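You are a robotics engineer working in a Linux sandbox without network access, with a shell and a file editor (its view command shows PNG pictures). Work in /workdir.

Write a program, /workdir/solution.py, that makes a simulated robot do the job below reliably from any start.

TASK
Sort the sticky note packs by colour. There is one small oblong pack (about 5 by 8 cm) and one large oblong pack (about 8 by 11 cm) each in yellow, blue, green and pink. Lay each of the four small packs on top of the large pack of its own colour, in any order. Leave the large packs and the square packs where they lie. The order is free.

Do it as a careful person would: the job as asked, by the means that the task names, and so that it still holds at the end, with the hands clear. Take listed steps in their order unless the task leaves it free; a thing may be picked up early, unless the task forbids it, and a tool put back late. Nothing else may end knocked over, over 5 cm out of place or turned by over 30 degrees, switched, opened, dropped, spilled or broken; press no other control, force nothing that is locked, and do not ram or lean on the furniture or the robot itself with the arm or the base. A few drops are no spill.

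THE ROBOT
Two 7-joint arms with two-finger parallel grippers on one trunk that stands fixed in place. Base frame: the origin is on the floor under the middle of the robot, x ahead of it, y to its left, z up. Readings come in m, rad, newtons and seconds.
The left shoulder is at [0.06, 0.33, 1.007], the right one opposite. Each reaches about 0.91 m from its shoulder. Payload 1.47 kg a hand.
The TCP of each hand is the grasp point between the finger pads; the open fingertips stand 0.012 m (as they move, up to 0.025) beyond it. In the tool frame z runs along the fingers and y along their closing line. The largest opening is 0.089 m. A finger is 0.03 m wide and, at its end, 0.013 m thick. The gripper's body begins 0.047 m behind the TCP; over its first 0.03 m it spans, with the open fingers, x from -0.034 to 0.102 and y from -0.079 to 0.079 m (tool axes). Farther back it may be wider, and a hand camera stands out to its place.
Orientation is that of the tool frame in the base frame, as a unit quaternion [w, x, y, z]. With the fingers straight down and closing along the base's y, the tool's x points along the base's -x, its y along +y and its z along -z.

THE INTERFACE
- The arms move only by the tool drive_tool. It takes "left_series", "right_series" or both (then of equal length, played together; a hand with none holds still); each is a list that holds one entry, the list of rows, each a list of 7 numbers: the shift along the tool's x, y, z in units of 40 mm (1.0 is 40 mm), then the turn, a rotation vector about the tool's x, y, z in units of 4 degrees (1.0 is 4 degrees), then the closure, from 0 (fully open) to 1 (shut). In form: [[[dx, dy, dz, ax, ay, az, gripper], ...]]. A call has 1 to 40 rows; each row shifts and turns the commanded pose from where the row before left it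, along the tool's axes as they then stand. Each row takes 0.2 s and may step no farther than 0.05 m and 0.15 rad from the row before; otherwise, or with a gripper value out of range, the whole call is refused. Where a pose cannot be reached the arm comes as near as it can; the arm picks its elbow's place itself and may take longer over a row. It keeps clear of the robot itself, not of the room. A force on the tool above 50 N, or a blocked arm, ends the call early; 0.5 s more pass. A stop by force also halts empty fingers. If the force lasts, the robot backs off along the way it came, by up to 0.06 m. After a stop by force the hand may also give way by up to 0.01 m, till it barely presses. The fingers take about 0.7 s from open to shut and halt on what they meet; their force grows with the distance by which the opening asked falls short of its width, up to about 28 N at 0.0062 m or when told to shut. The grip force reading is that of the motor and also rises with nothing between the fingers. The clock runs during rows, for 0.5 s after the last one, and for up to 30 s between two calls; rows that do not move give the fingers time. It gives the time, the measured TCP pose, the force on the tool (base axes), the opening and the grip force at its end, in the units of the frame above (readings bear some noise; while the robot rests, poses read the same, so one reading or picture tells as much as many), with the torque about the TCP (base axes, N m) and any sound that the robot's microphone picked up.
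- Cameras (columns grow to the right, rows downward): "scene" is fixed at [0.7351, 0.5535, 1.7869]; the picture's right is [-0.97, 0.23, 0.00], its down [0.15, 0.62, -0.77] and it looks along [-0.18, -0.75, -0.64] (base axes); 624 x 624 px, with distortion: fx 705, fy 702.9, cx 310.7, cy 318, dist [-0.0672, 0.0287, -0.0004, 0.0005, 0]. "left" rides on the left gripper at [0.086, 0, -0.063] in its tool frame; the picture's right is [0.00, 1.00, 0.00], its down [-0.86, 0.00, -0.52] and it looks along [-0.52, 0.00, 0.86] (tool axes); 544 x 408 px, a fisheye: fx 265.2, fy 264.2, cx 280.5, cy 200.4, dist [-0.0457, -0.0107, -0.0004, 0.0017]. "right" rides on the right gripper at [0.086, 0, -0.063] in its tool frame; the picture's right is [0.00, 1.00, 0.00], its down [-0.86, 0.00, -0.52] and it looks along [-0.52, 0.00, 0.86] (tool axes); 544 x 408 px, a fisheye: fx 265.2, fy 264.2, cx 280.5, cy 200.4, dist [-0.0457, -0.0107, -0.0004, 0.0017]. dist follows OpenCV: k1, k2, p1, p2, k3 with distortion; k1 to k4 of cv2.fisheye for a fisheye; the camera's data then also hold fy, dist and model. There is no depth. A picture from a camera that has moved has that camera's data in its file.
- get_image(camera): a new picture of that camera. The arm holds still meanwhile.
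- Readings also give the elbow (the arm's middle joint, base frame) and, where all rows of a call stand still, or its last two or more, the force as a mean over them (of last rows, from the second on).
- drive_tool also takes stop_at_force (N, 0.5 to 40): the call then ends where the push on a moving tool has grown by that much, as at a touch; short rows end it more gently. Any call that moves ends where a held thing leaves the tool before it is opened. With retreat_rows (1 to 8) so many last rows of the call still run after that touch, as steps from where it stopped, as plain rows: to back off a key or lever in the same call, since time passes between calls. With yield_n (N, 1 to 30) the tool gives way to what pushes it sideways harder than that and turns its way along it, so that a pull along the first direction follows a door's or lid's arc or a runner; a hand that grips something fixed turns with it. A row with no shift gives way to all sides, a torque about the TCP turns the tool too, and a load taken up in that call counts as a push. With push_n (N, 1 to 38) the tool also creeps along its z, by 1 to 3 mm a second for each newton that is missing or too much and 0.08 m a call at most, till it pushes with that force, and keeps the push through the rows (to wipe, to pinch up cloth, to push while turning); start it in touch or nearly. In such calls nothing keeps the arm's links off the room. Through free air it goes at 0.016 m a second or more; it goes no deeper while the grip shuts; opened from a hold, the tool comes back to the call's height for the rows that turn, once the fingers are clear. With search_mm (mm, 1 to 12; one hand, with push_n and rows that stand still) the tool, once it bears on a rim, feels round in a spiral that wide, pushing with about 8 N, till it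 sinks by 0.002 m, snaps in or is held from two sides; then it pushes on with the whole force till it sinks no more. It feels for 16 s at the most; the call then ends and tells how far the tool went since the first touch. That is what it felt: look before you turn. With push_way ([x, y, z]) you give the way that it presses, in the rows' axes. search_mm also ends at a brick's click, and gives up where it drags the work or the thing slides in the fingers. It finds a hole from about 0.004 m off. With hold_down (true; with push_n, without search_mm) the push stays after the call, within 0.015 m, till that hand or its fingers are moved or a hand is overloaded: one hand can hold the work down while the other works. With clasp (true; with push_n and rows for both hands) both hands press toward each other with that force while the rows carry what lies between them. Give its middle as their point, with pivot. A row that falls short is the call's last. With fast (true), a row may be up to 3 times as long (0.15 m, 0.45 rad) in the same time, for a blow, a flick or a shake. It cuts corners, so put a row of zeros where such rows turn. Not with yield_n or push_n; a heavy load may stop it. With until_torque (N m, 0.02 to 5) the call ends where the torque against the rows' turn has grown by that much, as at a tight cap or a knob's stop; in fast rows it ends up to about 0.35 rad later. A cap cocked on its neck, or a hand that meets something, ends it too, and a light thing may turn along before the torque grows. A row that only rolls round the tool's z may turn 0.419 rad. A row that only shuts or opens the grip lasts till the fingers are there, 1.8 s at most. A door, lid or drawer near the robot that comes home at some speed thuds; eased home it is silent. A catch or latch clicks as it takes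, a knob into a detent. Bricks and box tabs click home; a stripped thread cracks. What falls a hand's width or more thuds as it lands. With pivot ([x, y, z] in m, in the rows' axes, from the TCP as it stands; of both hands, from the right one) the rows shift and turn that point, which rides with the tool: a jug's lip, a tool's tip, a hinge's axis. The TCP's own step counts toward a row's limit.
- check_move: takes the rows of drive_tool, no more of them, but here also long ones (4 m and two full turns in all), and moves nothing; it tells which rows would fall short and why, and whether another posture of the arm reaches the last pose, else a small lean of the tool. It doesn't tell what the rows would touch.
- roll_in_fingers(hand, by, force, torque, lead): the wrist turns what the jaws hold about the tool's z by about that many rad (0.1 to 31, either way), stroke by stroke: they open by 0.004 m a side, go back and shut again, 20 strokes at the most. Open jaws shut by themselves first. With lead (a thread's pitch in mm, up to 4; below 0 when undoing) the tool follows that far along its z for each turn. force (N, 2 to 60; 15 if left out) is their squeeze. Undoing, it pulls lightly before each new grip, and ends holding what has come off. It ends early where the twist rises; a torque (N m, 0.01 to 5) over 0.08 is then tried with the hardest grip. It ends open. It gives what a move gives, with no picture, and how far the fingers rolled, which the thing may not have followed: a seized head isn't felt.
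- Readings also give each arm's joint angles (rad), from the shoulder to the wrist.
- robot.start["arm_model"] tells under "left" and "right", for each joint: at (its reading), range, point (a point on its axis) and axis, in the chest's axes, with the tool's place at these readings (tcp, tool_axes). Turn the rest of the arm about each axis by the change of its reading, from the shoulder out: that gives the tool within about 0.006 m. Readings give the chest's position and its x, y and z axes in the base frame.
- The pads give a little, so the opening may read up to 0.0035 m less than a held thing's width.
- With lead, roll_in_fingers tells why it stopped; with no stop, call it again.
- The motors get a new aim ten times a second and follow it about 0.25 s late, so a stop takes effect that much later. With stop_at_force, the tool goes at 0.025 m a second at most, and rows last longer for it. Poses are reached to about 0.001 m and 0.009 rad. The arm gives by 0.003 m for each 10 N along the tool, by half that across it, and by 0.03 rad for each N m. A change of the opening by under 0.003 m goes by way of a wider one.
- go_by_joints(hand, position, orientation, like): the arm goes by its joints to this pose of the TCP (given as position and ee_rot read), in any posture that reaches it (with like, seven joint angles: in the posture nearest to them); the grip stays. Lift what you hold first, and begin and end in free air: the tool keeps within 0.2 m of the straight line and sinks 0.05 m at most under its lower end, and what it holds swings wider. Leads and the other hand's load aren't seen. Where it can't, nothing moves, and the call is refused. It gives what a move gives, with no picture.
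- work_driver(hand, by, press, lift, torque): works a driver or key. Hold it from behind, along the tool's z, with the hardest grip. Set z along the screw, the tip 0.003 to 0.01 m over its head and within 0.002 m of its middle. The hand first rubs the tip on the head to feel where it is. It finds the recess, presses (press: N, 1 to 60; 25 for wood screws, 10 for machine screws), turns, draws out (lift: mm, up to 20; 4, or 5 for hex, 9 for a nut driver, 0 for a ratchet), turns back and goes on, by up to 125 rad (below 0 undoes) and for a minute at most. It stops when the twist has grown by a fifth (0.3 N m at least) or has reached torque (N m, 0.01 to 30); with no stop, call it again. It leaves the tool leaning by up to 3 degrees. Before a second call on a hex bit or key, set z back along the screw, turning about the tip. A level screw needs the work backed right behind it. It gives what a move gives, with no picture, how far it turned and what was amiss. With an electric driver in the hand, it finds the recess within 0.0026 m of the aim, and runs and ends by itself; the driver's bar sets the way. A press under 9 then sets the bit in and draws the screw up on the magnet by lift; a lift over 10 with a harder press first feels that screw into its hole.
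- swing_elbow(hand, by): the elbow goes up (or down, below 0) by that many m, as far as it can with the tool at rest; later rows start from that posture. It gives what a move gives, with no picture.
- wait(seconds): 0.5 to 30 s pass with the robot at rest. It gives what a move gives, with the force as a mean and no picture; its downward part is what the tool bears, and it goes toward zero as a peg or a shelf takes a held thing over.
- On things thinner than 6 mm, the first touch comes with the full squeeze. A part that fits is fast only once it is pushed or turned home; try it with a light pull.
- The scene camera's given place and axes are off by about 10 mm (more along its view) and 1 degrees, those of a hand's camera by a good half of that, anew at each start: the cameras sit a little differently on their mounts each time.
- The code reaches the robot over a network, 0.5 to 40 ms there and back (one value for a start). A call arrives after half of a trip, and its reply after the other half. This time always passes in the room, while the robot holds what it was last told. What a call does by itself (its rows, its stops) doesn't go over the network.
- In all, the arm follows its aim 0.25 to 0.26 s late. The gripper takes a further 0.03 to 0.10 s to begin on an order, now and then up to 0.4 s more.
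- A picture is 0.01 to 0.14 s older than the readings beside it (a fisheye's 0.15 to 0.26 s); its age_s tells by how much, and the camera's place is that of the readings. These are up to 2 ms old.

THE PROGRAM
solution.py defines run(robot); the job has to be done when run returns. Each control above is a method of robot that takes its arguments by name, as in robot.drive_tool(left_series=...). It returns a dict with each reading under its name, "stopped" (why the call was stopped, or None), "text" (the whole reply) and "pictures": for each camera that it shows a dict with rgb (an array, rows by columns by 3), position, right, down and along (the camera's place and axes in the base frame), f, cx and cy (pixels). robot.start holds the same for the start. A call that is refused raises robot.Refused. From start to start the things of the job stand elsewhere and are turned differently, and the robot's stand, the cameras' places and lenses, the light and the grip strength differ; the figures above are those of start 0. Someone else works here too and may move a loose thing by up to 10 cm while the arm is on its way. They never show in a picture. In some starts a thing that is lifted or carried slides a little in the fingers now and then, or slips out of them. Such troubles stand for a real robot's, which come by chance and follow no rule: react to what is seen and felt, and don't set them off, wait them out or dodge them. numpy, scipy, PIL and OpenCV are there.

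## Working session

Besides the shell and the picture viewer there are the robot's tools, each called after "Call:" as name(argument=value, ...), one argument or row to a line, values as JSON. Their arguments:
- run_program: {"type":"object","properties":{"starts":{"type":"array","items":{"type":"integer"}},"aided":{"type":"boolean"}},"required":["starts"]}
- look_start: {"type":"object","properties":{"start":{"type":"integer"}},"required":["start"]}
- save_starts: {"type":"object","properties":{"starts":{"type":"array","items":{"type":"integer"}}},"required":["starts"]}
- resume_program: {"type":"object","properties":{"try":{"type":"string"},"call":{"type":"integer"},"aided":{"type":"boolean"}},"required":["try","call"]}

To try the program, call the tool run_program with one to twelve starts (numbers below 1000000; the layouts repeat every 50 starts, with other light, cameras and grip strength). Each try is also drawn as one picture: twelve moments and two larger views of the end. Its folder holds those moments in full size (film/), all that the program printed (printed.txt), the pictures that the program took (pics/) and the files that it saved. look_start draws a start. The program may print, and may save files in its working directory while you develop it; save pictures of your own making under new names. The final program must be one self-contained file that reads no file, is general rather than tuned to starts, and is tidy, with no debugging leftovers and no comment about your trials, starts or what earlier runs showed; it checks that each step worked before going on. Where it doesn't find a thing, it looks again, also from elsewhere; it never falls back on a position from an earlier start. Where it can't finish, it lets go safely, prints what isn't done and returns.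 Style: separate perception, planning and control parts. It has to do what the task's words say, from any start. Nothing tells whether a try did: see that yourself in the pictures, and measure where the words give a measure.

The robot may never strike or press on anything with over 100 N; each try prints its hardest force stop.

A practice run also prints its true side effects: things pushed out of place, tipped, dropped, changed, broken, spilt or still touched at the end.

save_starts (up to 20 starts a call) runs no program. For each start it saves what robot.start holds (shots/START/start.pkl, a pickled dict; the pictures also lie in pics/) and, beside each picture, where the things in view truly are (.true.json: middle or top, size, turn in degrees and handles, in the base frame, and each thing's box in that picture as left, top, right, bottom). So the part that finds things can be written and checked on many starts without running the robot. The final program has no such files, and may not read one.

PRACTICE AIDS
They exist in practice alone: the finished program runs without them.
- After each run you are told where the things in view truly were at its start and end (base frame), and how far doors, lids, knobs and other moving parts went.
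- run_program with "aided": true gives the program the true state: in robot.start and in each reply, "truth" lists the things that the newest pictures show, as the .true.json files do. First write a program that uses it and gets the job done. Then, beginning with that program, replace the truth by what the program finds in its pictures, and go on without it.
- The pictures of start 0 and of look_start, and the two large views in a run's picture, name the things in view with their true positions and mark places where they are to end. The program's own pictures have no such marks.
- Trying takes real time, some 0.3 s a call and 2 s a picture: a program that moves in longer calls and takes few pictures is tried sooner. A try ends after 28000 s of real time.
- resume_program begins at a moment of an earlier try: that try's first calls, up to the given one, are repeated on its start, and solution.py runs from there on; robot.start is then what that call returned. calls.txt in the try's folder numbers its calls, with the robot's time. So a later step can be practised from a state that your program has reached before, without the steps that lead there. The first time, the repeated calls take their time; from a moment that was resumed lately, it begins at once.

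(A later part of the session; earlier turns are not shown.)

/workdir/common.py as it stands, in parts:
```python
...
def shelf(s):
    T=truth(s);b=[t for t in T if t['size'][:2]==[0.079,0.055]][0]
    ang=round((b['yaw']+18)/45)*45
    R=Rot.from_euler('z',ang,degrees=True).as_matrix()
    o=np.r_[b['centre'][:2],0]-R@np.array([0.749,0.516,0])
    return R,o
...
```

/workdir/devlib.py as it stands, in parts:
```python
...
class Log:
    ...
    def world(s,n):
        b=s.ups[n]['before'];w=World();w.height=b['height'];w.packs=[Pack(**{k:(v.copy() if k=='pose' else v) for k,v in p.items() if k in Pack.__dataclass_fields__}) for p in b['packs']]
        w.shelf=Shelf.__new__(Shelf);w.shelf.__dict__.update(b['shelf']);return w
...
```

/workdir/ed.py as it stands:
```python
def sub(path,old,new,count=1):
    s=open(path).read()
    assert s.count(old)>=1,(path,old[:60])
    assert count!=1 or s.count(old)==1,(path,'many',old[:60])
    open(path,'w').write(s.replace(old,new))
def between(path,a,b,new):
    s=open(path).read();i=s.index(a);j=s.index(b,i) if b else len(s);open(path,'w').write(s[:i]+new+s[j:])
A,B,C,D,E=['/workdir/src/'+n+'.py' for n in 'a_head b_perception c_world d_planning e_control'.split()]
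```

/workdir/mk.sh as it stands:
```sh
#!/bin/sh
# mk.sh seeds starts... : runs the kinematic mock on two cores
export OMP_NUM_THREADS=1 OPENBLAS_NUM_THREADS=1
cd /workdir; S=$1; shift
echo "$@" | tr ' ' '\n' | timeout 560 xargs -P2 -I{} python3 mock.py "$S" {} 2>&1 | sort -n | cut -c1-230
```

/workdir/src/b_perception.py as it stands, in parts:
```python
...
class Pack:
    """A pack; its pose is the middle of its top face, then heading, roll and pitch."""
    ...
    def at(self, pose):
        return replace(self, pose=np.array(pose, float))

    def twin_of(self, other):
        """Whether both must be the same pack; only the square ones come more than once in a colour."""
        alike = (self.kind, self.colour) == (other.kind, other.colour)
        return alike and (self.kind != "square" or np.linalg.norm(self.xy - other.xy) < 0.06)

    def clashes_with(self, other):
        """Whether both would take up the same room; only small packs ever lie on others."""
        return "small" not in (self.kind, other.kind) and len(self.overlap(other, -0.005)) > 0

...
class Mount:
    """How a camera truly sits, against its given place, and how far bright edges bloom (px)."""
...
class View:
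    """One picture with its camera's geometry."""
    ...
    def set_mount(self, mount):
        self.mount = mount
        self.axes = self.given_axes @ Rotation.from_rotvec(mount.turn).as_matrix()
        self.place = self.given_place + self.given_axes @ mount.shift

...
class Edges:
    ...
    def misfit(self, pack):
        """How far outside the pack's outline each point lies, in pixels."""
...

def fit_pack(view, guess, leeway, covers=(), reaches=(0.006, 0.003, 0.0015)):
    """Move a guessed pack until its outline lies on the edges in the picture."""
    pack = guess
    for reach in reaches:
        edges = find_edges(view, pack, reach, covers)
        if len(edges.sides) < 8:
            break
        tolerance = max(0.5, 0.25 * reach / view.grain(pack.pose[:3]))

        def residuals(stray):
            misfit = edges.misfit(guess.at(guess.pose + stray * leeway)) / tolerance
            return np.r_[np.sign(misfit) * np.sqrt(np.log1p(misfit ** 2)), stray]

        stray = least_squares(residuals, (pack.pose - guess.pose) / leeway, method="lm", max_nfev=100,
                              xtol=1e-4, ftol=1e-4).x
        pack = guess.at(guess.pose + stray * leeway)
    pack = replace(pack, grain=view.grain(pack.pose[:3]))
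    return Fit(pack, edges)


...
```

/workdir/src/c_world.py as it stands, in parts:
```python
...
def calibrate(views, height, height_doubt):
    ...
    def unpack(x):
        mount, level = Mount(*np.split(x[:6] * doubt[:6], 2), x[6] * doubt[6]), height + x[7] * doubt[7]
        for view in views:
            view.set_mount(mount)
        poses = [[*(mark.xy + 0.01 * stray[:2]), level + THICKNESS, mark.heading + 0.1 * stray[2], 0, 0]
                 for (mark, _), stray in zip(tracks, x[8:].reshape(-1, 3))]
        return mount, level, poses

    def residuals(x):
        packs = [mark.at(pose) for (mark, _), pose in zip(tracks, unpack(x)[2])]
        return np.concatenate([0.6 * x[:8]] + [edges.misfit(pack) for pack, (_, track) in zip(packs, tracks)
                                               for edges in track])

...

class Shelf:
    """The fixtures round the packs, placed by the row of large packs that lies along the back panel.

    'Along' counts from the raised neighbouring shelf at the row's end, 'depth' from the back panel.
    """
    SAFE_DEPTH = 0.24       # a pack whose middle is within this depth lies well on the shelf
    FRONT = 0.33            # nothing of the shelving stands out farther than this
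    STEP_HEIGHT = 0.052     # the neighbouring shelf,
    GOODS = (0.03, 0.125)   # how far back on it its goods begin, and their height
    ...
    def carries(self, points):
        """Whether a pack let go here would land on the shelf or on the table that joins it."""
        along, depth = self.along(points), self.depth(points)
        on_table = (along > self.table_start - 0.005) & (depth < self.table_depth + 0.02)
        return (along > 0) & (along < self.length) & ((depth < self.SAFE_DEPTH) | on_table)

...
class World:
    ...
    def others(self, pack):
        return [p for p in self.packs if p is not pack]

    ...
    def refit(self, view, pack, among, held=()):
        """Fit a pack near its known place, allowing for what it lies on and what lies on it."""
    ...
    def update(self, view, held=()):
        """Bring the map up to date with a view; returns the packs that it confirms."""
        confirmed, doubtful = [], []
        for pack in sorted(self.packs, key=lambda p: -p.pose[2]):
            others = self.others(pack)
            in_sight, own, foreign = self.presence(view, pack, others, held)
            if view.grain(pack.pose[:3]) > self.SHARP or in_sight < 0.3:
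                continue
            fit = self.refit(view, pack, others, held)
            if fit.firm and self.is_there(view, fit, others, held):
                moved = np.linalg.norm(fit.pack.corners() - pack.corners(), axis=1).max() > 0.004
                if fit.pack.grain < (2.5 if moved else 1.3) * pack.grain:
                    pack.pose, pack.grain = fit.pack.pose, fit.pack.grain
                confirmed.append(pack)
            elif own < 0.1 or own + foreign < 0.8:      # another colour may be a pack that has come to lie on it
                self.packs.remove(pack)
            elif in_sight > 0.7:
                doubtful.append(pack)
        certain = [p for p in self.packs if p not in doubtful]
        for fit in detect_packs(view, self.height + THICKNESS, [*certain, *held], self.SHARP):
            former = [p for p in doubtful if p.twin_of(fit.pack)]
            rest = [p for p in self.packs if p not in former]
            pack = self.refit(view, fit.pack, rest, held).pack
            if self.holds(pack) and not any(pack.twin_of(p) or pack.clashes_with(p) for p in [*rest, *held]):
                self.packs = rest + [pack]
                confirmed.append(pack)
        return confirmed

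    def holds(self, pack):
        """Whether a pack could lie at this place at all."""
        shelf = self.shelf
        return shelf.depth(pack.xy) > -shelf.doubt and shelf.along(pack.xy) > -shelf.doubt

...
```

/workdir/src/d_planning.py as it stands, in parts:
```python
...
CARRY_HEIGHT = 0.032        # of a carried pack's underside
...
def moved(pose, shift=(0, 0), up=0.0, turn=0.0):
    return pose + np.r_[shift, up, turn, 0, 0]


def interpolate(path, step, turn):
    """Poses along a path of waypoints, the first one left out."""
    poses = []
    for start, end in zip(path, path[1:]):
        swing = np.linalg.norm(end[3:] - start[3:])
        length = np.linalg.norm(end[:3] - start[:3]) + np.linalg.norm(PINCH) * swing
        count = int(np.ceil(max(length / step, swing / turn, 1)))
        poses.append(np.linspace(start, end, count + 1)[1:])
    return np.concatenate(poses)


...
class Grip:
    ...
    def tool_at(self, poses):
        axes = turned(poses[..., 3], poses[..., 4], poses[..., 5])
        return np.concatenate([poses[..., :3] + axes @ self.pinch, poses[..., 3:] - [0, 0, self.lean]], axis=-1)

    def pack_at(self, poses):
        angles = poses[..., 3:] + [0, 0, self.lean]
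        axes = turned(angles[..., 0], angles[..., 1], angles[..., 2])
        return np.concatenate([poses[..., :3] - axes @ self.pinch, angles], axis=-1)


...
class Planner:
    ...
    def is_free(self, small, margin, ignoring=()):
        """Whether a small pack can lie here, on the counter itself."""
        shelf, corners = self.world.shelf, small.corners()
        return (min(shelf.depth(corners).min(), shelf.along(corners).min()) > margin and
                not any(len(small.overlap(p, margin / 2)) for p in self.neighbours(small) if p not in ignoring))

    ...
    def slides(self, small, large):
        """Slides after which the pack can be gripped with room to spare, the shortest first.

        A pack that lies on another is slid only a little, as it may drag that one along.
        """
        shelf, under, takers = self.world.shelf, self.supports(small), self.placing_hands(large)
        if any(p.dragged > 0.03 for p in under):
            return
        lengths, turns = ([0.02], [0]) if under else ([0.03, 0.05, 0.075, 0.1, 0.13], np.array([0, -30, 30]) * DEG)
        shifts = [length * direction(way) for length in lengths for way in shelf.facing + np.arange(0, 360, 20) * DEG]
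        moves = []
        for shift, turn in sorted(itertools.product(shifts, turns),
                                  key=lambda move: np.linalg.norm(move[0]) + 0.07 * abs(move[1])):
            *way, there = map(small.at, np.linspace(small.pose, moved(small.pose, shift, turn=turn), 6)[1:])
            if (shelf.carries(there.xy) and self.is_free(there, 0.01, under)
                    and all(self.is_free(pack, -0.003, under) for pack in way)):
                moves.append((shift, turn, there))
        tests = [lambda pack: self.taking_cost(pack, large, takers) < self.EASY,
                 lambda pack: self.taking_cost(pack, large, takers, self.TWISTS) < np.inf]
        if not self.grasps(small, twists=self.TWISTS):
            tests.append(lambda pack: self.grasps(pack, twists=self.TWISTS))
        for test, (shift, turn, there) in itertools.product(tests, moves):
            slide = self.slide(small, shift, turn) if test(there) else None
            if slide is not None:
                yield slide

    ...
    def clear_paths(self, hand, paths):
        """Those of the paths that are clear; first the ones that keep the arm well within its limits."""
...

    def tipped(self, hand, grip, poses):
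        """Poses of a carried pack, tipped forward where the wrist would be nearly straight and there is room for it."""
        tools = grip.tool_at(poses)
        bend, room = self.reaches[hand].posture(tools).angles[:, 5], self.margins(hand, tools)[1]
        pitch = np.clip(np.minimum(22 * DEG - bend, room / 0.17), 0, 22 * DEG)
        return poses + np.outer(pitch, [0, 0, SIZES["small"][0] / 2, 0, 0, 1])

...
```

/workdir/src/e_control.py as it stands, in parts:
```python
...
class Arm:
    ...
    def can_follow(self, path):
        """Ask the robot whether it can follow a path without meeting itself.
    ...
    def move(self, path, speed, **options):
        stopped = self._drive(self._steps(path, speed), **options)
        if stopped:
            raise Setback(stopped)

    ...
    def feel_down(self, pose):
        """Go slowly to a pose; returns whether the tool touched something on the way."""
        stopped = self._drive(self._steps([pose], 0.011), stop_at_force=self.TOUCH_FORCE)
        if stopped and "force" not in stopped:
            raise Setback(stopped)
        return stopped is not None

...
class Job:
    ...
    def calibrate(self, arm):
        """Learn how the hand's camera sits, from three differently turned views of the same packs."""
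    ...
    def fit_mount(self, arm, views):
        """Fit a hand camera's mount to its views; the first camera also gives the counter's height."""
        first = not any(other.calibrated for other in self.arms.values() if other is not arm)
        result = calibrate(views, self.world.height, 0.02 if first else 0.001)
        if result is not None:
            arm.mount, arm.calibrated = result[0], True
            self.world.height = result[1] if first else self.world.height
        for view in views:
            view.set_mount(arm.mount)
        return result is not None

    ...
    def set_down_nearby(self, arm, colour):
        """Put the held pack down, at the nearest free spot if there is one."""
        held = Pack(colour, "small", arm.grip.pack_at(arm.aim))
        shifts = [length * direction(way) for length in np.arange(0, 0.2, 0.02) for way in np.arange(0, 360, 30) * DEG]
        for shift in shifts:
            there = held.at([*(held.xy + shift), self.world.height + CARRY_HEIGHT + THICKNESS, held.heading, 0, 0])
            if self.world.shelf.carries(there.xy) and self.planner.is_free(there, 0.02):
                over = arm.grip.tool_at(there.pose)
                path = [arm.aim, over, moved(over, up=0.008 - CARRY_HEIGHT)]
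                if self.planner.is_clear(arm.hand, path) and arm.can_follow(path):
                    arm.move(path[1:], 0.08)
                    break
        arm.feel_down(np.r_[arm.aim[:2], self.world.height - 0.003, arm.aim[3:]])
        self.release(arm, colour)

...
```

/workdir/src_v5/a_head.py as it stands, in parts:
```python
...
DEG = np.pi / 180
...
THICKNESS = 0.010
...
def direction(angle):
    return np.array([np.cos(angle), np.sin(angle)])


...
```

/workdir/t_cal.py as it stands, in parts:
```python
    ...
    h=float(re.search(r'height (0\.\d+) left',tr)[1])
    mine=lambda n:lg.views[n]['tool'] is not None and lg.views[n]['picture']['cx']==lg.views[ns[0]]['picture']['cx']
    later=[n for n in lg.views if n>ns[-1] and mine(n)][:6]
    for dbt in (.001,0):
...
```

```bash
cd /workdir; export OMP_NUM_THREADS=1 OPENBLAS_NUM_THREADS=1; sed -i 's/E=np.array(E)\*1000;return.*/E=np.array(E)*1000;E=E[np.abs(E).max(1)<20];return f"n={len(E)} mean{E.mean(0).round(1)} rms{np.sqrt((E**2).mean(0)).round(1)}"/' t_cal.py; python3 t_cal.py 023_start214 008_start17 012_start14
```

```text
023_start214 0.001 [0.0133 0.0065 0.0163] [ 0.0064  0.0011 -0.0088] 0.2 0.926 n=10 mean[-0.2 -2.4  6.7] rms[0.5 3.4 6.7]
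023_start214 0 [0.0111 0.0057 0.0066] [ 0.0066  0.0023 -0.0015] 0.01 0.9203 n=10 mean[-0.3 -2.2 -0.3] rms[0.9 3.  0.7]
008_start17 0.001 [-0.0002 -0.0065 -0.0013] [ 0.0066 -0.0058  0.0051] 0.24 0.9206 n=18 mean[-0.2 -7.5 -9.7] rms[ 3.2  8.9 11.3]
008_start17 0 [-0.001  -0.0061  0.0014] [ 0.0064 -0.0058  0.006 ] 0.21 0.9199 n=19 mean[ -0.3  -7.7 -10.8] rms[ 3.2  9.  12.2]
012_start14 0.001 [-0.0075 -0.0066  0.0081] [ 0.0047  0.0021 -0.0184] 0.26 0.9189 n=7 mean[-0.7 -2.5 -0.8] rms[1.3 3.8 0.9]
012_start14 0 [-0.0064 -0.0068  0.0039] [ 0.0049  0.0019 -0.0203] 0.32 0.9202 n=7 mean[-0.6 -2.5  0.9] rms[1.4 3.9 1. ]
```

```bash
cd /workdir; export OMP_NUM_THREADS=1 OPENBLAS_NUM_THREADS=1; python3 - <<'E'
s=open('t_cal.py').read()
s=s.replace("""    mine=lambda n:lg.views[n]['tool'] is not None and lg.views[n]['picture']['cx']==lg.views[ns[0]]['picture']['cx']
""","""    cam={};c=None
    for e in lg.L:
        if e[0]=='call' and e[1]=='get_image': c=e[2]['camera']
        if e[0]=='view': cam[e[1]]=c
    mine=lambda n:cam[n]==cam[ns[0]]
    print(cam[ns[0]],[n for n in lg.views if mine(n)][:20])
""").replace("E=np.array(E)*1000;","E=np.array(E).reshape(-1,3)*1000;")
open('t_cal.py','w').write(s)
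E
python3 t_cal.py 008_start17 008_start14 2>&1 | grep -v Warn
```

```text
left [9, 10, 11, 12]
008_start17 0.001 [-0.0002 -0.0065 -0.0013] [ 0.0066 -0.0058  0.0051] 0.24 0.9206 n=4 mean[0.1 0.3 0.6] rms[2.  1.6 0.8]
008_start17 0 [-0.001  -0.0061  0.0014] [ 0.0064 -0.0058  0.006 ] 0.21 0.9199 n=4 mean[ 0.2  0.2 -0.2] rms[1.9 1.6 0.6]
right [11, 12, 13, 14, 15, 16, 19, 20, 21]
008_start14 0.001 [-0.0086 -0.0043  0.0085] [ 0.0029  0.001  -0.0197] 0.16 0.9208 n=18 mean[-0.1 -1.2  1.1] rms[1.3 3.  1.4]
008_start14 0 [-0.0089 -0.0044  0.0073] [ 0.0029  0.0011 -0.0188] 0.14 0.9201 n=18 mean[-0.2 -1.2  0.3] rms[1.3 3.  0.8]
```

```bash
cd /workdir; export OMP_NUM_THREADS=1 OPENBLAS_NUM_THREADS=1; cp src/c_world.py c_old.py
python3 - <<'E'
from ed import *
sub(B,'''def fit_pack(view, guess''','''def softened(misfit, tolerance):
    """Residuals whose squares grow only slowly beyond the tolerance, so that stray edges count for little."""
    return np.sign(misfit) * np.sqrt(np.log1p((misfit / tolerance) ** 2))


def fit_pack(view, guess''')
sub(B,"""            misfit = edges.misfit(guess.at(guess.pose + stray * leeway)) / tolerance
            return np.r_[np.sign(misfit) * np.sqrt(np.log1p(misfit ** 2)), stray]
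""","""            return np.r_[softened(edges.misfit(guess.at(guess.pose + stray * leeway)), tolerance), stray]
""")
between(C,"    def residuals(x):","class Shelf",'''    def misfit(x):
        packs = [mark.at(pose) for (mark, _), pose in zip(tracks, unpack(x)[2])]
        return np.concatenate([edges.misfit(pack) for pack, (_, track) in zip(packs, tracks) for edges in track])

    def residuals(x, tolerance):
        return np.r_[x[:8], softened(misfit(x), tolerance)]

    x = np.zeros(8 + 3 * len(tracks))
    for tolerance in (3.0, 0.6):
        x = least_squares(residuals, x, args=(tolerance,), max_nfev=30, ftol=1e-5).x
    return unpack(x)[:2] if np.median(np.abs(misfit(x))) < 0.6 else None


''')
E
cat > t_cal2.py <<'E'
from devlib import *
import re
G=dict(globals());exec(open('c_old.py').read(),G);old=G['calibrate']
runs=sorted(glob.glob('runs/02[0-3]_*'))[int(sys.argv[1])::2];H=[]
_dp=detect_packs;cache={}
def dp(v,h,**k):
    if id(v) not in cache: cache[id(v)]=(v,_dp(v,h,**k))
    return cache[id(v)][1]
G['detect_packs']=detect_packs=dp
for run in runs:
    run=run[5:];lg=Log(run);tr=open(f'runs/{run}/trace.txt').read()
    for k,grp in enumerate(re.findall(r'< calibrate (\[.*\])',tr)):
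        ns=[int(x) for x in re.findall(r'#(\d+)',grp)];cache.clear()
        V=[View(lg.views[n]['picture'],Mount(),lg.views[n]['tool'],lg.views[n]['opening']) for n in ns];o=[]
        for f,dbt in ((old,.02),(calibrate,.02),(calibrate,.003)):
            for v in V: v.set_mount(Mount())
            r=f(V,.92,dbt);o.append(np.nan if r is None else (r[1]-.92)*1000)
        H.append(o)
        if not np.abs(o).max()<1.5: print(run,k,np.round(o,1))
print(np.round(np.percentile(H,[0,10,50,90,100],axis=0),1))
E
(timeout 570 python3 t_cal2.py 0 & timeout 570 python3 t_cal2.py 1; wait)
```

```text
020_start179 0 [-2.2 -2.2 -2.1]
023_start223 0 [1.8 1.6 1.5]
[[-2.2 -2.2 -2.1]
 [-0.8 -0.8 -0.7]
 [ 0.   0.1  0.1]
 [ 0.7  0.7  0.7]
 [ 1.8  1.6  1.5]]
023_start214 1 [6.6 5.  3.8]
023_start220 0 [-1.6 -1.2 -1.1]
023_start224 0 [-1.7 -1.3 -1.2]
[[-1.7 -1.3 -1.2]
 [-1.  -0.9 -0.9]
 [ 0.3  0.3  0.3]
 [ 1.   1.   0.9]
 [ 6.6  5.   3.8]]
```

```bash
cd /workdir; export OMP_NUM_THREADS=1 OPENBLAS_NUM_THREADS=1
python3 - <<'E'
from ed import *
sub(E,"result = calibrate(views, self.world.height, 0.02 if first else 0.001)","result = calibrate(views, self.world.height, 0.004 if first else 0.0)")
sub(E,"""            arm.mount, arm.calibrated = result[0], True
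            self.world.height = result[1] if first else self.world.height
""","""            arm.mount, self.world.height = result
            arm.calibrated = True
""")
sub(C,"""            former = [p for p in doubtful if p.twin_of(fit.pack)]
            rest = [p for p in self.packs if p not in former]
            pack = self.refit(view, fit.pack, rest, held).pack
            if self.holds(pack) and not any(pack.twin_of(p) or pack.clashes_with(p) for p in [*rest, *held]):
                self.packs = rest + [pack]
                confirmed.append(pack)
""","""            pack = next((p for p in doubtful if p.twin_of(fit.pack) and p not in confirmed), fit.pack)
            rest = self.others(pack)
            seen = self.refit(view, fit.pack, rest, held).pack
            if self.holds(seen) and not any(seen.twin_of(p) or seen.clashes_with(p) for p in [*rest, *held]):
                pack.pose, pack.grain = seen.pose, seen.grain
                self.packs = rest + [pack]
                confirmed.append(pack)
""")
sub(D,'''    def tipped(self''','''    def set_down_paths(self, grip, start, colour):
        """Straight tool paths to just above the free spots round a held pack, the nearest first."""
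        held, level = grip.pack_at(start), self.world.height + CARRY_HEIGHT + THICKNESS
        shifts = [length * direction(way) for length in np.arange(0.02, 0.4, 0.02) for way in np.arange(0, 360, 20) * DEG]
        for shift in [np.zeros(2), *shifts]:
            there = Pack(colour, "small", np.r_[held[:2] + shift, level, held[3], 0, 0])
            if self.world.shelf.carries(np.array([there.xy, there.xy - shift / 2])).all() and self.is_free(there, 0.02):
                over = grip.tool_at(there.pose)
                yield [start, over, moved(over, up=0.008 - CARRY_HEIGHT)]

    def tipped(self''')
sub(D,"""        shifts = [length * direction(way) for length in np.arange(0.02, 0.4, 0.02) for way in np.arange(0, 360, 20) * DEG]
        for shift in [np.zeros(2), *shifts]:
""","""        for shift in [np.zeros(2), *all_round(np.arange(0.02, 0.4, 0.02))]:
""")
sub(D,"""        shifts = [length * direction(way) for length in lengths for way in shelf.facing + np.arange(0, 360, 20) * DEG]
        moves = []
        for shift, turn in sorted(itertools.product(shifts, turns),
""","""        moves = []
        for shift, turn in sorted(itertools.product(all_round(lengths, shelf.facing), turns),
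""")
sub(D,'''def interpolate(path''','''def all_round(lengths, first_way=0.0):
    """Level shifts of the given lengths in all directions."""
    return [length * direction(first_way + way) for length in lengths for way in np.arange(0, 360, 20) * DEG]


def interpolate(path''')
between(E,'''        held = Pack(colour, "small", arm.grip.pack_at(arm.aim))
        shifts''',"        arm.feel_down(np.r_[arm.aim[:2], self.world.height - 0.003, arm.aim[3:]])\n        self.release",'''        paths = self.planner.clear_paths(arm.hand, self.planner.set_down_paths(arm.grip, arm.aim, colour))
        path = next((path for path in itertools.islice(paths, 8) if arm.can_follow(path)), None)
        if path is not None:
            arm.move(path[1:], 0.08)
''')
E
awk 'length>120{print FILENAME":"FNR": "length" "$0}' src/*.py; ./build.sh dev; sed -n '/def set_down_nearby/,/def transfer/p' src/e_control.py; ./mk.sh "[0,1,2]" 0 3 14 18 20 25
```

```text
    def set_down_nearby(self, arm, colour):
        """Put the held pack down, at the nearest free spot if there is one."""
        paths = self.planner.clear_paths(arm.hand, self.planner.set_down_paths(arm.grip, arm.aim, colour))
        path = next((path for path in itertools.islice(paths, 8) if arm.can_follow(path)), None)
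        if path is not None:
            arm.move(path[1:], 0.08)
        arm.feel_down(np.r_[arm.aim[:2], self.world.height - 0.003, arm.aim[3:]])
        self.release(arm, colour)

    def transfer(self, arm, step, small):
0/0 done4 picks4 t118 go14 short0 J3<24 J5<97 J6>-2 J7<164 cpu17 []
0/1 done4 picks4 t112 go13 short0 J3<24 J5<72 J6>3 J7<163 cpu15 []
0/2 done4 picks4 t102 go11 short0 J3<24 J5<62 J6>-2 J7<163 cpu15 []
3/0 done4 picks4 t114 go11 short0 J3<29 J5<69 J6>-5 J7<143 cpu15 []
3/1 done4 picks4 t115 go12 short0 J3<24 J5<57 J6>8 J7<143 cpu15 []
3/2 done4 picks4 t125 go16 short0 J3<24 J5<56 J6>8 J7<142 cpu17 []
14/0 done4 picks5 t164 go24 short0 J3<25 J5<65 J6>9 J7<165 cpu49 []
14/1 done4 picks5 t159 go20 short0 J3<25 J5<69 J6>8 J7<165 cpu23 ['pink: no way to take hold of the small pack']
14/2 done4 picks5 t168 go27 short0 J3<62 J5<97 J6>-5 J7<165 cpu31 ['pink: no way to take hold of the small pack']
18/0 done4 picks4 t113 go10 short0 J3<28 J5<71 J6>-4 J7<146 cpu15 []
18/1 done4 picks4 t104 go8 short0 J3<25 J5<64 J6>3 J7<148 cpu15 []
18/2 done4 picks4 t113 go12 short0 J3<25 J5<78 J6>6 J7<146 cpu15 []
20/0 done4 picks4 t117 go14 short0 J3<24 J5<72 J6>9 J7<155 cpu13 []
20/1 done4 picks4 t121 go16 short0 J3<25 J5<72 J6>3 J7<155 cpu11 []
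20/2 done4 picks4 t134 go26 short0 J3<24 J5<72 J6>2 J7<155 cpu11 []
25/0 done4 picks4 t134 go17 short0 J3<26 J5<92 J6>17 J7<165 cpu11 []
25/1 done4 picks4 t125 go19 short0 J3<23 J5<76 J6>16 J7<165 cpu9 []
25/2 done4 picks5 t149 go22 short0 J3<24 J5<76 J6>8 J7<164 cpu25 []
```

Call:
run_program(
  starts=[214,64,114,164,264,314,267,275,252],
  aided=true,
)

```text
start 214: the program ran to its end; ended at 348 s after 233 calls; force stops 0; side effects: none; picture: runs/024_start214/film.png
truly, at the start (base frame, m): small sticky note pack middle [0.643, 0.393, 0.925], turned 125.0 degrees; large sticky note pack middle [0.887, 0.193, 0.925], turned -84.0 degrees; small sticky note pack middle [0.899, 0.316, 0.933], turned -18.0 degrees; large sticky note pack middle [0.888, 0.072, 0.925], turned -86.0 degrees; small sticky note pack middle [0.893, 0.417, 0.925], turned -4.0 degrees; large sticky note pack middle [0.861, -0.053, 0.925], turned 2.0 degrees; small sticky note pack middle [0.462, 0.452, 0.925], turned 94.0 degrees; large sticky note pack middle [0.882, -0.181, 0.925], turned -94.0 degrees; square sticky note pack middle [0.569, 0.632, 0.925], turned -111.0 degrees; square sticky note pack middle [0.578, 0.758, 0.925], turned -57.0 degrees; square sticky note pack middle [0.588, 0.509, 0.925], turned -73.0 degrees; square sticky note pack middle [0.715, -0.051, 0.925], turned -94.0 degrees
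truly, at the end (base frame, m): small sticky note pack middle [0.885, 0.191, 0.935], turned -174.0 degrees; large sticky note pack middle [0.887, 0.193, 0.925], turned -84.0 degrees; small sticky note pack middle [0.888, 0.074, 0.935], turned 5.0 degrees; large sticky note pack middle [0.888, 0.072, 0.925], turned -86.0 degrees; small sticky note pack middle [0.854, -0.049, 0.935], turned -25.0 degrees; large sticky note pack middle [0.861, -0.053, 0.925], turned 2.0 degrees; small sticky note pack middle [0.882, -0.189, 0.935], turned -14.0 degrees; large sticky note pack middle [0.882, -0.181, 0.925], turned -94.0 degrees; square sticky note pack middle [0.588, 0.509, 0.925], turned -73.0 degrees; square sticky note pack middle [0.569, 0.632, 0.925], turned -111.0 degrees; face mask pouch middle [0.742, -0.496, 1.001], turned -98.0 degrees; face mask pouch middle [0.736, -0.388, 1.003], turned -94.0 degrees; arm sleeve pack middle [0.736, -0.682, 1.035], turned -93.0 degrees; arm sleeve pack middle [0.76, -0.626, 1.016], turned -92.0 degrees
pink: the fingers did not close on the pack
Done: each small pack lies on the large pack of its colour.
t=348s cpu=78s calls=233 views=32 h=0.9203

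start 64: the program ran to its end; ended at 318 s after 214 calls; force stops 0; side effects: none; picture: runs/024_start64/film.png
truly, at the start (base frame, m): small sticky note pack middle [0.643, 0.393, 0.925], turned 125.0 degrees; large sticky note pack middle [0.887, 0.193, 0.925], turned -84.0 degrees; small sticky note pack middle [0.899, 0.316, 0.933], turned -18.0 degrees; large sticky note pack middle [0.888, 0.072, 0.925], turned -86.0 degrees; small sticky note pack middle [0.893, 0.417, 0.925], turned -4.0 degrees; large sticky note pack middle [0.861, -0.053, 0.925], turned 2.0 degrees; small sticky note pack middle [0.462, 0.452, 0.925], turned 94.0 degrees; large sticky note pack middle [0.882, -0.181, 0.925], turned -94.0 degrees; square sticky note pack middle [0.715, -0.051, 0.925], turned -94.0 degrees; square sticky note pack middle [0.569, 0.632, 0.925], turned -111.0 degrees; square sticky note pack middle [0.578, 0.758, 0.925], turned -57.0 degrees; bottle cap middle [0.695, -0.089, 0.826], turned -85.0 degrees; bottle cap middle [0.695, -0.026, 0.826], turned -94.0 degrees; bottle cap middle [0.695, -0.153, 0.826], turned -90.0 degrees; square sticky note pack middle [0.588, 0.509, 0.925], turned -73.0 degrees
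truly, at the end (base frame, m): small sticky note pack middle [0.884, 0.191, 0.935], turned -174.0 degrees; large sticky note pack middle [0.887, 0.193, 0.925], turned -84.0 degrees; small sticky note pack middle [0.888, 0.074, 0.935], turned 5.0 degrees; large sticky note pack middle [0.888, 0.072, 0.925], turned -85.0 degrees; small sticky note pack middle [0.856, -0.052, 0.935], turned -26.0 degrees; large sticky note pack middle [0.861, -0.053, 0.925], turned 2.0 degrees; small sticky note pack middle [0.882, -0.185, 0.935], turned -14.0 degrees; large sticky note pack middle [0.882, -0.181, 0.925], turned -94.0 degrees; square sticky note pack middle [0.588, 0.509, 0.925], turned -73.0 degrees; square sticky note pack middle [0.569, 0.632, 0.925], turned -111.0 degrees; face mask pouch middle [0.742, -0.496, 1.001], turned -98.0 degrees; face mask pouch middle [0.736, -0.388, 1.003], turned -94.0 degrees; arm sleeve pack middle [0.736, -0.682, 1.035], turned -93.0 degrees; arm sleeve pack middle [0.76, -0.626, 1.016], turned -92.0 degrees
Done: each small pack lies on the large pack of its colour.
t=318s cpu=77s calls=214 views=30 h=0.9205

start 114: the program ran to its end; ended at 316 s after 216 calls; force stops 0; side effects: none; picture: runs/024_start114/film.png
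truly, at the start (base frame, m): small sticky note pack middle [0.643, 0.393, 0.925], turned 125.0 degrees; large sticky note pack middle [0.887, 0.193, 0.925], turned -84.0 degrees; small sticky note pack middle [0.899, 0.316, 0.933], turned -18.0 degrees; large sticky note pack middle [0.888, 0.072, 0.925], turned -86.0 degrees; small sticky note pack middle [0.893, 0.417, 0.925], turned -4.0 degrees; large sticky note pack middle [0.861, -0.053, 0.925], turned 2.0 degrees; small sticky note pack middle [0.462, 0.452, 0.925], turned 94.0 degrees; large sticky note pack middle [0.882, -0.181, 0.925], turned -94.0 degrees; square sticky note pack middle [0.569, 0.632, 0.925], turned -111.0 degrees; square sticky note pack middle [0.578, 0.758, 0.925], turned -57.0 degrees; square sticky note pack middle [0.588, 0.509, 0.925], turned -73.0 degrees; square sticky note pack middle [0.715, -0.051, 0.925], turned -94.0 degrees
truly, at the end (base frame, m): small sticky note pack middle [0.884, 0.192, 0.935], turned -174.0 degrees; large sticky note pack middle [0.887, 0.193, 0.925], turned -84.0 degrees; small sticky note pack middle [0.887, 0.075, 0.935], turned 5.0 degrees; large sticky note pack middle [0.888, 0.072, 0.925], turned -86.0 degrees; small sticky note pack middle [0.857, -0.052, 0.935], turned -29.0 degrees; large sticky note pack middle [0.861, -0.053, 0.925], turned 2.0 degrees; small sticky note pack middle [0.883, -0.186, 0.935], turned -14.0 degrees; large sticky note pack middle [0.882, -0.181, 0.925], turned -94.0 degrees; square sticky note pack middle [0.588, 0.509, 0.925], turned -73.0 degrees; square sticky note pack middle [0.569, 0.632, 0.925], turned -111.0 degrees; face mask pouch middle [0.742, -0.496, 1.001], turned -98.0 degrees; face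 mask pouch middle [0.736, -0.388, 1.003], turned -94.0 degrees; arm sleeve pack middle [0.736, -0.682, 1.035], turned -93.0 degrees; arm sleeve pack middle [0.76, -0.626, 1.016], turned -92.0 degrees
Done: each small pack lies on the large pack of its colour.
t=316s cpu=75s calls=216 views=30 h=0.9209

start 164: the program ran to its end; ended at 448 s after 345 calls; force stops 0; side effects: none; picture: runs/024_start164/film.png
truly, at the start (base frame, m): small sticky note pack middle [0.643, 0.393, 0.925], turned 125.0 degrees; large sticky note pack middle [0.887, 0.193, 0.925], turned -84.0 degrees; small sticky note pack middle [0.899, 0.316, 0.933], turned -18.0 degrees; large sticky note pack middle [0.888, 0.072, 0.925], turned -86.0 degrees; small sticky note pack middle [0.893, 0.417, 0.925], turned -4.0 degrees; large sticky note pack middle [0.861, -0.053, 0.925], turned 2.0 degrees; small sticky note pack middle [0.462, 0.452, 0.925], turned 94.0 degrees; large sticky note pack middle [0.882, -0.181, 0.925], turned -94.0 degrees; square sticky note pack middle [0.569, 0.632, 0.925], turned -111.0 degrees; square sticky note pack middle [0.578, 0.758, 0.925], turned -57.0 degrees; square sticky note pack middle [0.588, 0.509, 0.925], turned -73.0 degrees; square sticky note pack middle [0.715, -0.051, 0.925], turned -94.0 degrees
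truly, at the end (base frame, m): small sticky note pack middle [0.885, 0.192, 0.935], turned -174.0 degrees; large sticky note pack middle [0.887, 0.193, 0.925], turned -84.0 degrees; small sticky note pack middle [0.888, 0.075, 0.935], turned 5.0 degrees; large sticky note pack middle [0.888, 0.072, 0.925], turned -86.0 degrees; small sticky note pack middle [0.853, -0.053, 0.935], turned -22.0 degrees; large sticky note pack middle [0.861, -0.053, 0.925], turned 2.0 degrees; small sticky note pack middle [0.882, -0.186, 0.935], turned -14.0 degrees; large sticky note pack middle [0.883, -0.181, 0.925], turned -94.0 degrees; square sticky note pack middle [0.588, 0.509, 0.925], turned -73.0 degrees; square sticky note pack middle [0.569, 0.632, 0.925], turned -111.0 degrees; face mask pouch middle [0.742, -0.496, 1.001], turned -98.0 degrees; face mask pouch middle [0.736, -0.388, 1.003], turned -94.0 degrees; arm sleeve pack middle [0.736, -0.682, 1.035], turned -93.0 degrees; arm sleeve pack middle [0.76, -0.626, 1.016], turned -92.0 degrees
pink: the fingers did not close on the pack
blue: a pack was not seen where it was expected
blue: a pack was not seen where it was expected
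blue: a pack was not seen where it was expected
blue: a pack was not seen where it was expected
blue: a pack was not seen where it was expected
blue: a pack was not seen where it was expected
blue: a pack was not seen where it was expected
blue: a pack was not seen where it was expected
blue: a pack was not seen where it was expected
yellow: the pack slipped out of the fingers
Done: each small pack lies on the large pack of its colour.
t=448s cpu=102s calls=345 views=52 h=0.9201

start 264: the program ran to its end; ended at 329 s after 225 calls; force stops 0; side effects: none; picture: runs/024_start264/film.png
truly, at the start (base frame, m): small sticky note pack middle [0.643, 0.393, 0.925], turned 125.0 degrees; large sticky note pack middle [0.887, 0.193, 0.925], turned -84.0 degrees; small sticky note pack middle [0.899, 0.316, 0.933], turned -18.0 degrees; large sticky note pack middle [0.888, 0.072, 0.925], turned -86.0 degrees; small sticky note pack middle [0.893, 0.417, 0.925], turned -4.0 degrees; large sticky note pack middle [0.861, -0.053, 0.925], turned 2.0 degrees; small sticky note pack middle [0.462, 0.452, 0.925], turned 94.0 degrees; large sticky note pack middle [0.882, -0.181, 0.925], turned -94.0 degrees; square sticky note pack middle [0.588, 0.509, 0.925], turned -73.0 degrees; square sticky note pack middle [0.715, -0.051, 0.925], turned -94.0 degrees; square sticky note pack middle [0.569, 0.632, 0.925], turned -111.0 degrees
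truly, at the end (base frame, m): small sticky note pack middle [0.885, 0.193, 0.935], turned -174.0 degrees; large sticky note pack middle [0.887, 0.193, 0.925], turned -84.0 degrees; small sticky note pack middle [0.888, 0.074, 0.935], turned 4.0 degrees; large sticky note pack middle [0.888, 0.072, 0.925], turned -85.0 degrees; small sticky note pack middle [0.854, -0.051, 0.935], turned -26.0 degrees; large sticky note pack middle [0.861, -0.053, 0.925], turned 2.0 degrees; small sticky note pack middle [0.883, -0.185, 0.935], turned -29.0 degrees; large sticky note pack middle [0.882, -0.181, 0.925], turned -94.0 degrees; square sticky note pack middle [0.588, 0.509, 0.925], turned -73.0 degrees; square sticky note pack middle [0.569, 0.632, 0.925], turned -111.0 degrees; face mask pouch middle [0.742, -0.496, 1.001], turned -98.0 degrees; face mask pouch middle [0.736, -0.388, 1.003], turned -94.0 degrees; arm sleeve pack middle [0.736, -0.682, 1.035], turned -93.0 degrees; arm sleeve pack middle [0.76, -0.626, 1.016], turned -92.0 degrees
pink: a pack was not seen where it was expected
Done: each small pack lies on the large pack of its colour.
t=329s cpu=83s calls=225 views=31 h=0.9200

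start 314: the program ran to its end; ended at 322 s after 216 calls; force stops 0; side effects: none; picture: runs/024_start314/film.png
truly, at the start (base frame, m): small sticky note pack middle [0.643, 0.393, 0.925], turned 125.0 degrees; large sticky note pack middle [0.887, 0.194, 0.925], turned -84.0 degrees; small sticky note pack middle [0.899, 0.316, 0.933], turned -18.0 degrees; large sticky note pack middle [0.888, 0.072, 0.925], turned -85.0 degrees; small sticky note pack middle [0.893, 0.417, 0.925], turned -4.0 degrees; large sticky note pack middle [0.861, -0.053, 0.925], turned 2.0 degrees; small sticky note pack middle [0.462, 0.452, 0.925], turned 94.0 degrees; large sticky note pack middle [0.882, -0.181, 0.925], turned -94.0 degrees; square sticky note pack middle [0.569, 0.632, 0.925], turned -111.0 degrees; square sticky note pack middle [0.578, 0.759, 0.925], turned -57.0 degrees; square sticky note pack middle [0.715, -0.051, 0.925], turned -94.0 degrees; square sticky note pack middle [0.587, 0.509, 0.925], turned -73.0 degrees; bottle cap middle [0.695, -0.089, 0.826], turned -85.0 degrees; bottle cap middle [0.695, -0.026, 0.826], turned -94.0 degrees; bottle cap middle [0.695, -0.153, 0.826], turned -90.0 degrees; bottle cap middle [0.695, 0.038, 0.826], turned -89.0 degrees
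truly, at the end (base frame, m): small sticky note pack middle [0.885, 0.193, 0.935], turned -174.0 degrees; large sticky note pack middle [0.887, 0.193, 0.925], turned -84.0 degrees; small sticky note pack middle [0.887, 0.075, 0.935], turned 5.0 degrees; large sticky note pack middle [0.888, 0.072, 0.925], turned -85.0 degrees; small sticky note pack middle [0.859, -0.053, 0.935], turned -26.0 degrees; large sticky note pack middle [0.861, -0.053, 0.925], turned 2.0 degrees; small sticky note pack middle [0.882, -0.186, 0.935], turned -14.0 degrees; large sticky note pack middle [0.882, -0.181, 0.925], turned -94.0 degrees; square sticky note pack middle [0.587, 0.509, 0.925], turned -73.0 degrees; square sticky note pack middle [0.569, 0.632, 0.925], turned -111.0 degrees; face mask pouch middle [0.743, -0.496, 1.001], turned -98.0 degrees; face mask pouch middle [0.736, -0.388, 1.003], turned -94.0 degrees; arm sleeve pack middle [0.736, -0.682, 1.035], turned -93.0 degrees; arm sleeve pack middle [0.76, -0.626, 1.016], turned -92.0 degrees
Done: each small pack lies on the large pack of its colour.
t=322s cpu=82s calls=216 views=30 h=0.9207

start 267: the program ran to its end; ended at 269 s after 199 calls; force stops 0; side effects: none; picture: runs/024_start267/film.png
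truly, at the start (base frame, m): small sticky note pack middle [0.631, -0.113, 0.925], turned -130.0 degrees; large sticky note pack middle [0.752, -0.471, 0.925], turned 121.0 degrees; small sticky note pack middle [0.859, -0.412, 0.933], turned -63.0 degrees; large sticky note pack middle [0.679, -0.577, 0.925], turned -130.0 degrees; small sticky note pack middle [0.936, -0.282, 0.925], turned -63.0 degrees; large sticky note pack middle [0.583, -0.67, 0.925], turned -138.0 degrees; small sticky note pack middle [0.678, 0.029, 0.925], turned 129.0 degrees; large sticky note pack middle [0.496, -0.752, 0.925], turned -139.0 degrees; square sticky note pack middle [0.47, -0.541, 0.925], turned -139.0 degrees; square sticky note pack middle [0.427, -0.683, 0.925], turned -138.0 degrees; square sticky note pack middle [0.602, -0.506, 0.925], turned -126.0 degrees; face mask pouch middle [0.246, -0.795, 1.003], turned -139.0 degrees; face mask pouch middle [0.294, -0.819, 0.998], turned -137.0 degrees; bottle cap middle [0.563, -0.42, 0.826], turned -136.0 degrees; face mask pouch middle [0.317, -0.851, 0.996], turned -138.0 degrees; bottle cap middle [0.608, -0.375, 0.826], turned -132.0 degrees
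truly, at the end (base frame, m): small sticky note pack middle [0.749, -0.469, 0.935], turned 142.0 degrees; large sticky note pack middle [0.752, -0.472, 0.925], turned 121.0 degrees; small sticky note pack middle [0.681, -0.576, 0.935], turned -43.0 degrees; large sticky note pack middle [0.68, -0.577, 0.925], turned -130.0 degrees; small sticky note pack middle [0.581, -0.666, 0.935], turned -53.0 degrees; large sticky note pack middle [0.583, -0.67, 0.925], turned -138.0 degrees; small sticky note pack middle [0.499, -0.755, 0.935], turned 119.0 degrees; large sticky note pack middle [0.497, -0.752, 0.925], turned -139.0 degrees; square sticky note pack middle [0.47, -0.541, 0.925], turned -139.0 degrees; square sticky note pack middle [0.427, -0.683, 0.925], turned -138.0 degrees; square sticky note pack middle [0.602, -0.506, 0.925], turned -126.0 degrees; face mask pouch middle [0.246, -0.795, 1.003], turned -139.0 degrees; face mask pouch middle [0.294, -0.819, 0.998], turned -137.0 degrees; face mask pouch middle [0.317, -0.851, 0.996], turned -138.0 degrees; bottle cap middle [0.563, -0.42, 0.826], turned -136.0 degrees
Done: each small pack lies on the large pack of its colour.
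t=269s cpu=51s calls=199 views=26 h=0.9194

start 275: the program ran to its end; ended at 277 s after 230 calls; force stops 0; side effects: none; picture: runs/024_start275/film.png
truly, at the start (base frame, m): small sticky note pack middle [0.6, -0.46, 0.925], turned -113.0 degrees; large sticky note pack middle [0.393, -0.737, 0.925], turned -174.0 degrees; small sticky note pack middle [0.516, -0.749, 0.933], turned -108.0 degrees; large sticky note pack middle [0.272, -0.738, 0.925], turned -176.0 degrees; small sticky note pack middle [0.662, -0.711, 0.925], turned -180.0 degrees; large sticky note pack middle [0.141, -0.71, 0.925], turned 100.0 degrees; small sticky note pack middle [0.729, -0.275, 0.925], turned -114.0 degrees; large sticky note pack middle [0.019, -0.732, 0.925], turned 176.0 degrees; square sticky note pack middle [0.149, -0.565, 0.925], turned 176.0 degrees; square sticky note pack middle [0.267, -0.633, 0.925], turned -171.0 degrees; bottle cap middle [0.301, -0.545, 0.826], turned 179.0 degrees; bottle cap middle [0.365, -0.545, 0.826], turned -177.0 degrees; bottle cap middle [0.238, -0.545, 0.826], turned -179.0 degrees; bottle cap middle [0.174, -0.545, 0.826], turned 176.0 degrees; bottle cap middle [0.258, -0.597, 0.826], turned 180.0 degrees
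truly, at the end (base frame, m): small sticky note pack middle [0.394, -0.736, 0.935], turned 96.0 degrees; large sticky note pack middle [0.393, -0.737, 0.925], turned -174.0 degrees; small sticky note pack middle [0.274, -0.741, 0.935], turned -86.0 degrees; large sticky note pack middle [0.272, -0.738, 0.925], turned -176.0 degrees; small sticky note pack middle [0.142, -0.715, 0.935], turned 80.0 degrees; large sticky note pack middle [0.141, -0.71, 0.925], turned 100.0 degrees; small sticky note pack middle [0.019, -0.733, 0.935], turned 76.0 degrees; large sticky note pack middle [0.019, -0.733, 0.925], turned 176.0 degrees; square sticky note pack middle [0.267, -0.633, 0.925], turned -171.0 degrees; square sticky note pack middle [0.149, -0.565, 0.925], turned 176.0 degrees; square sticky note pack middle [0.55, -0.691, 0.925], turned 165.0 degrees; bottle cap middle [0.365, -0.545, 0.826], turned -177.0 degrees; bottle cap middle [0.301, -0.545, 0.826], turned 179.0 degrees; bottle cap middle [0.238, -0.545, 0.826], turned -179.0 degrees; bottle cap middle [0.258, -0.597, 0.826], turned 180.0 degrees; square sticky note pack middle [0.709, -0.438, 0.925], turned -163.0 degrees
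green: the pack slipped out of the fingers
Done: each small pack lies on the large pack of its colour.
t=277s cpu=48s calls=230 views=30 h=0.9193

start 252: the program ran to its end; ended at 230 s after 168 calls; force stops 0; side effects: none; picture: runs/024_start252/film.png
truly, at the start (base frame, m): small sticky note pack middle [0.568, -0.17, 0.925], turned -149.0 degrees; large sticky note pack middle [0.709, -0.629, 0.927], turned -128.0 degrees; small sticky note pack middle [0.789, -0.554, 0.933], turned -63.0 degrees; large sticky note pack middle [0.609, -0.718, 0.925], turned -130.0 degrees; small sticky note pack middle [0.873, -0.411, 0.925], turned -50.0 degrees; large sticky note pack middle [0.512, -0.812, 0.925], turned -138.0 degrees; small sticky note pack middle [0.651, -0.024, 0.925], turned 144.0 degrees; large sticky note pack middle [0.425, -0.893, 0.925], turned -139.0 degrees; square sticky note pack middle [0.531, -0.648, 0.925], turned -126.0 degrees; square sticky note pack middle [0.399, -0.683, 0.925], turned -139.0 degrees; bottle cap middle [0.537, -0.516, 0.826], turned -132.0 degrees; bottle cap middle [0.493, -0.561, 0.826], turned -136.0 degrees; bottle cap middle [0.448, -0.606, 0.826], turned -134.0 degrees; bottle cap middle [0.403, -0.651, 0.826], turned -139.0 degrees
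truly, at the end (base frame, m): small sticky note pack middle [0.706, -0.627, 0.937], turned 142.0 degrees; large sticky note pack middle [0.709, -0.629, 0.927], turned -128.0 degrees; small sticky note pack middle [0.611, -0.717, 0.935], turned -41.0 degrees; large sticky note pack middle [0.609, -0.718, 0.925], turned -130.0 degrees; small sticky note pack middle [0.511, -0.808, 0.935], turned -48.0 degrees; large sticky note pack middle [0.512, -0.812, 0.925], turned -138.0 degrees; small sticky note pack middle [0.425, -0.893, 0.935], turned 121.0 degrees; large sticky note pack middle [0.426, -0.893, 0.925], turned -139.0 degrees; square sticky note pack middle [0.399, -0.683, 0.925], turned -139.0 degrees; square sticky note pack middle [0.531, -0.648, 0.925], turned -126.0 degrees; bottle cap middle [0.493, -0.561, 0.826], turned -136.0 degrees; bottle cap middle [0.448, -0.606, 0.826], turned -134.0 degrees; bottle cap middle [0.537, -0.516, 0.826], turned -132.0 degrees; bottle cap middle [0.403, -0.651, 0.826], turned -139.0 degrees
Done: each small pack lies on the large pack of its colour.
t=230s cpu=45s calls=168 views=25 h=0.9189
```

```bash
cd /workdir; grep -v "park\|> next_step" runs/024_start164/trace.txt | awk '/sort\(blue/{f=1} f' | cut -c1-200 | head -36; tail -2 runs/024_start164/trace.txt | cut -c1-200
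```

```text
 247.2 c153 > sort(blue)
 247.2 c153  < next_step Transfer(left L55 p[-16.   0.  -9.] op0.078 c1.0 [0.884 0.320 0.9297|-19 -1 -47] spot=None)
 247.2 c153  > travel(left, [0.851 0.331 0.9847|-19 0 -47], 0.0890)
 254.0 c158  update view#22 n=16 sqb:3/0/1 lay:2/0/-0 lab:3/0/1
 254.0 c158  > look_at([0.9   0.314], height=0.2000, aside=0.0000)
 254.0 c158   > travel(left, [0.831 0.316 0.9924|-1 0 -35], 0.0890)
 259.0 c163  < look_at view#23
 259.0 c163  update view#23 n=16 sqy:2/0/0 sqb:3/0/1 lab:3/0/1 lay:2/0/-0 smb:1/0/-0
 259.0 c163  < next_step Transfer(left L55 p[-8.  0. -9.] op0.078 c0.7 [0.890 0.318 0.9294|-18 -0 -48] spot=None)
 259.0 c163  > travel(left, [0.857 0.329 0.9844|-18 0 -48], 0.0890)
 264.1 c168  update view#24 n=16 sqb:3/0/1 lay:2/0/-0 lab:3/0/1
 264.1 c168  > look_at([0.899 0.316], height=0.2000, aside=0.0000)
 264.1 c168   > travel(left, [0.830 0.317 0.9924|-1 0 -35], 0.0890)
 269.8 c173  < look_at view#25
 269.8 c173  update view#25 n=16 sqb:3/0/1 lab:3/0/1 sqy:2/0/1 lay:2/0/-0 smb:1/0/-0
 269.8 c173  < next_step Transfer(left L55 p[-8.  0. -9.] op0.078 c0.7 [0.890 0.318 0.9293|-18 -0 -48] spot=None)
 269.8 c173  > travel(left, [0.857 0.329 0.9843|-18 0 -48], 0.0890)
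 275.0 c178  update view#26 n=16 sqb:3/0/1 lab:3/0/1 lay:2/0/-0
 275.0 c178  > look_at([0.898 0.316], height=0.2000, aside=0.0000)
 275.0 c178   > travel(left, [0.829 0.317 0.9924|-1 0 -35], 0.0890)
 280.2 c183  < look_at view#27
 280.2 c183  update view#27 n=16 sqb:3/0/1 lay:2/0/-0 lab:3/0/1 sqy:2/0/1 smb:1/0/-0
 280.2 c183  < next_step Transfer(left L55 p[-8.  0. -9.] op0.078 c0.7 [0.890 0.318 0.9294|-18 -0 -48] spot=None)
 280.2 c183  > travel(left, [0.857 0.329 0.9844|-18 0 -48], 0.0890)
 284.6 c188  update view#28 n=16 sqb:3/0/1 lay:2/0/-0 lab:3/0/1
 284.6 c188  > look_at([0.898 0.316], height=0.2000, aside=0.0000)
 284.6 c188   > travel(left, [0.829 0.317 0.9924|-1 0 -35], 0.0890)
 288.8 c193  < look_at view#29
 288.8 c193  update view#29 n=16 sqb:3/0/1 lay:2/0/-0 lab:3/0/1 sqy:2/0/1 smb:1/1/-0
 288.8 c193  < next_step Transfer(left L55 p[-8.  0. -9.] op0.078 c0.7 [0.890 0.318 0.9295|-18 -0 -49] spot=None)
 288.8 c193  > travel(left, [0.857 0.329 0.9845|-18 0 -49], 0.0890)
 294.4 c198  update view#30 n=16 sqb:3/0/1 lay:2/0/-0 lab:3/0/1
 294.4 c198  > look_at([0.898 0.316], height=0.2000, aside=0.0000)
 294.4 c198   > travel(left, [0.829 0.317 0.9924|-1 0 -35], 0.0890)
 298.9 c203  < look_at view#31
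 298.9 c203  update view#31 n=16 sqb:3/0/1 sqy:2/0/1 lay:2/0/-0 lab:3/0/1 smb:1/0/-0
 448.4 c345 height 0.9201 left:[-0.0001  0.0049  0.0051] [ 0.008   0.0056 -0.0037] 0.38 right:[-0.0033 -0.0008  0.0041] [ 0.0008 -0.0008  0.0029] 0.45
 448.4 c345 {'doubt': '0.0000', 'along_axis': '[0.015 1.   ]', 'inward': '[ 1.    -0.015]', 'panel': '0.9400', 'start': '-0.2345', 'length': '1.0578', 'table_start': '0.6338', 'table_depth': '0.4890'}
```

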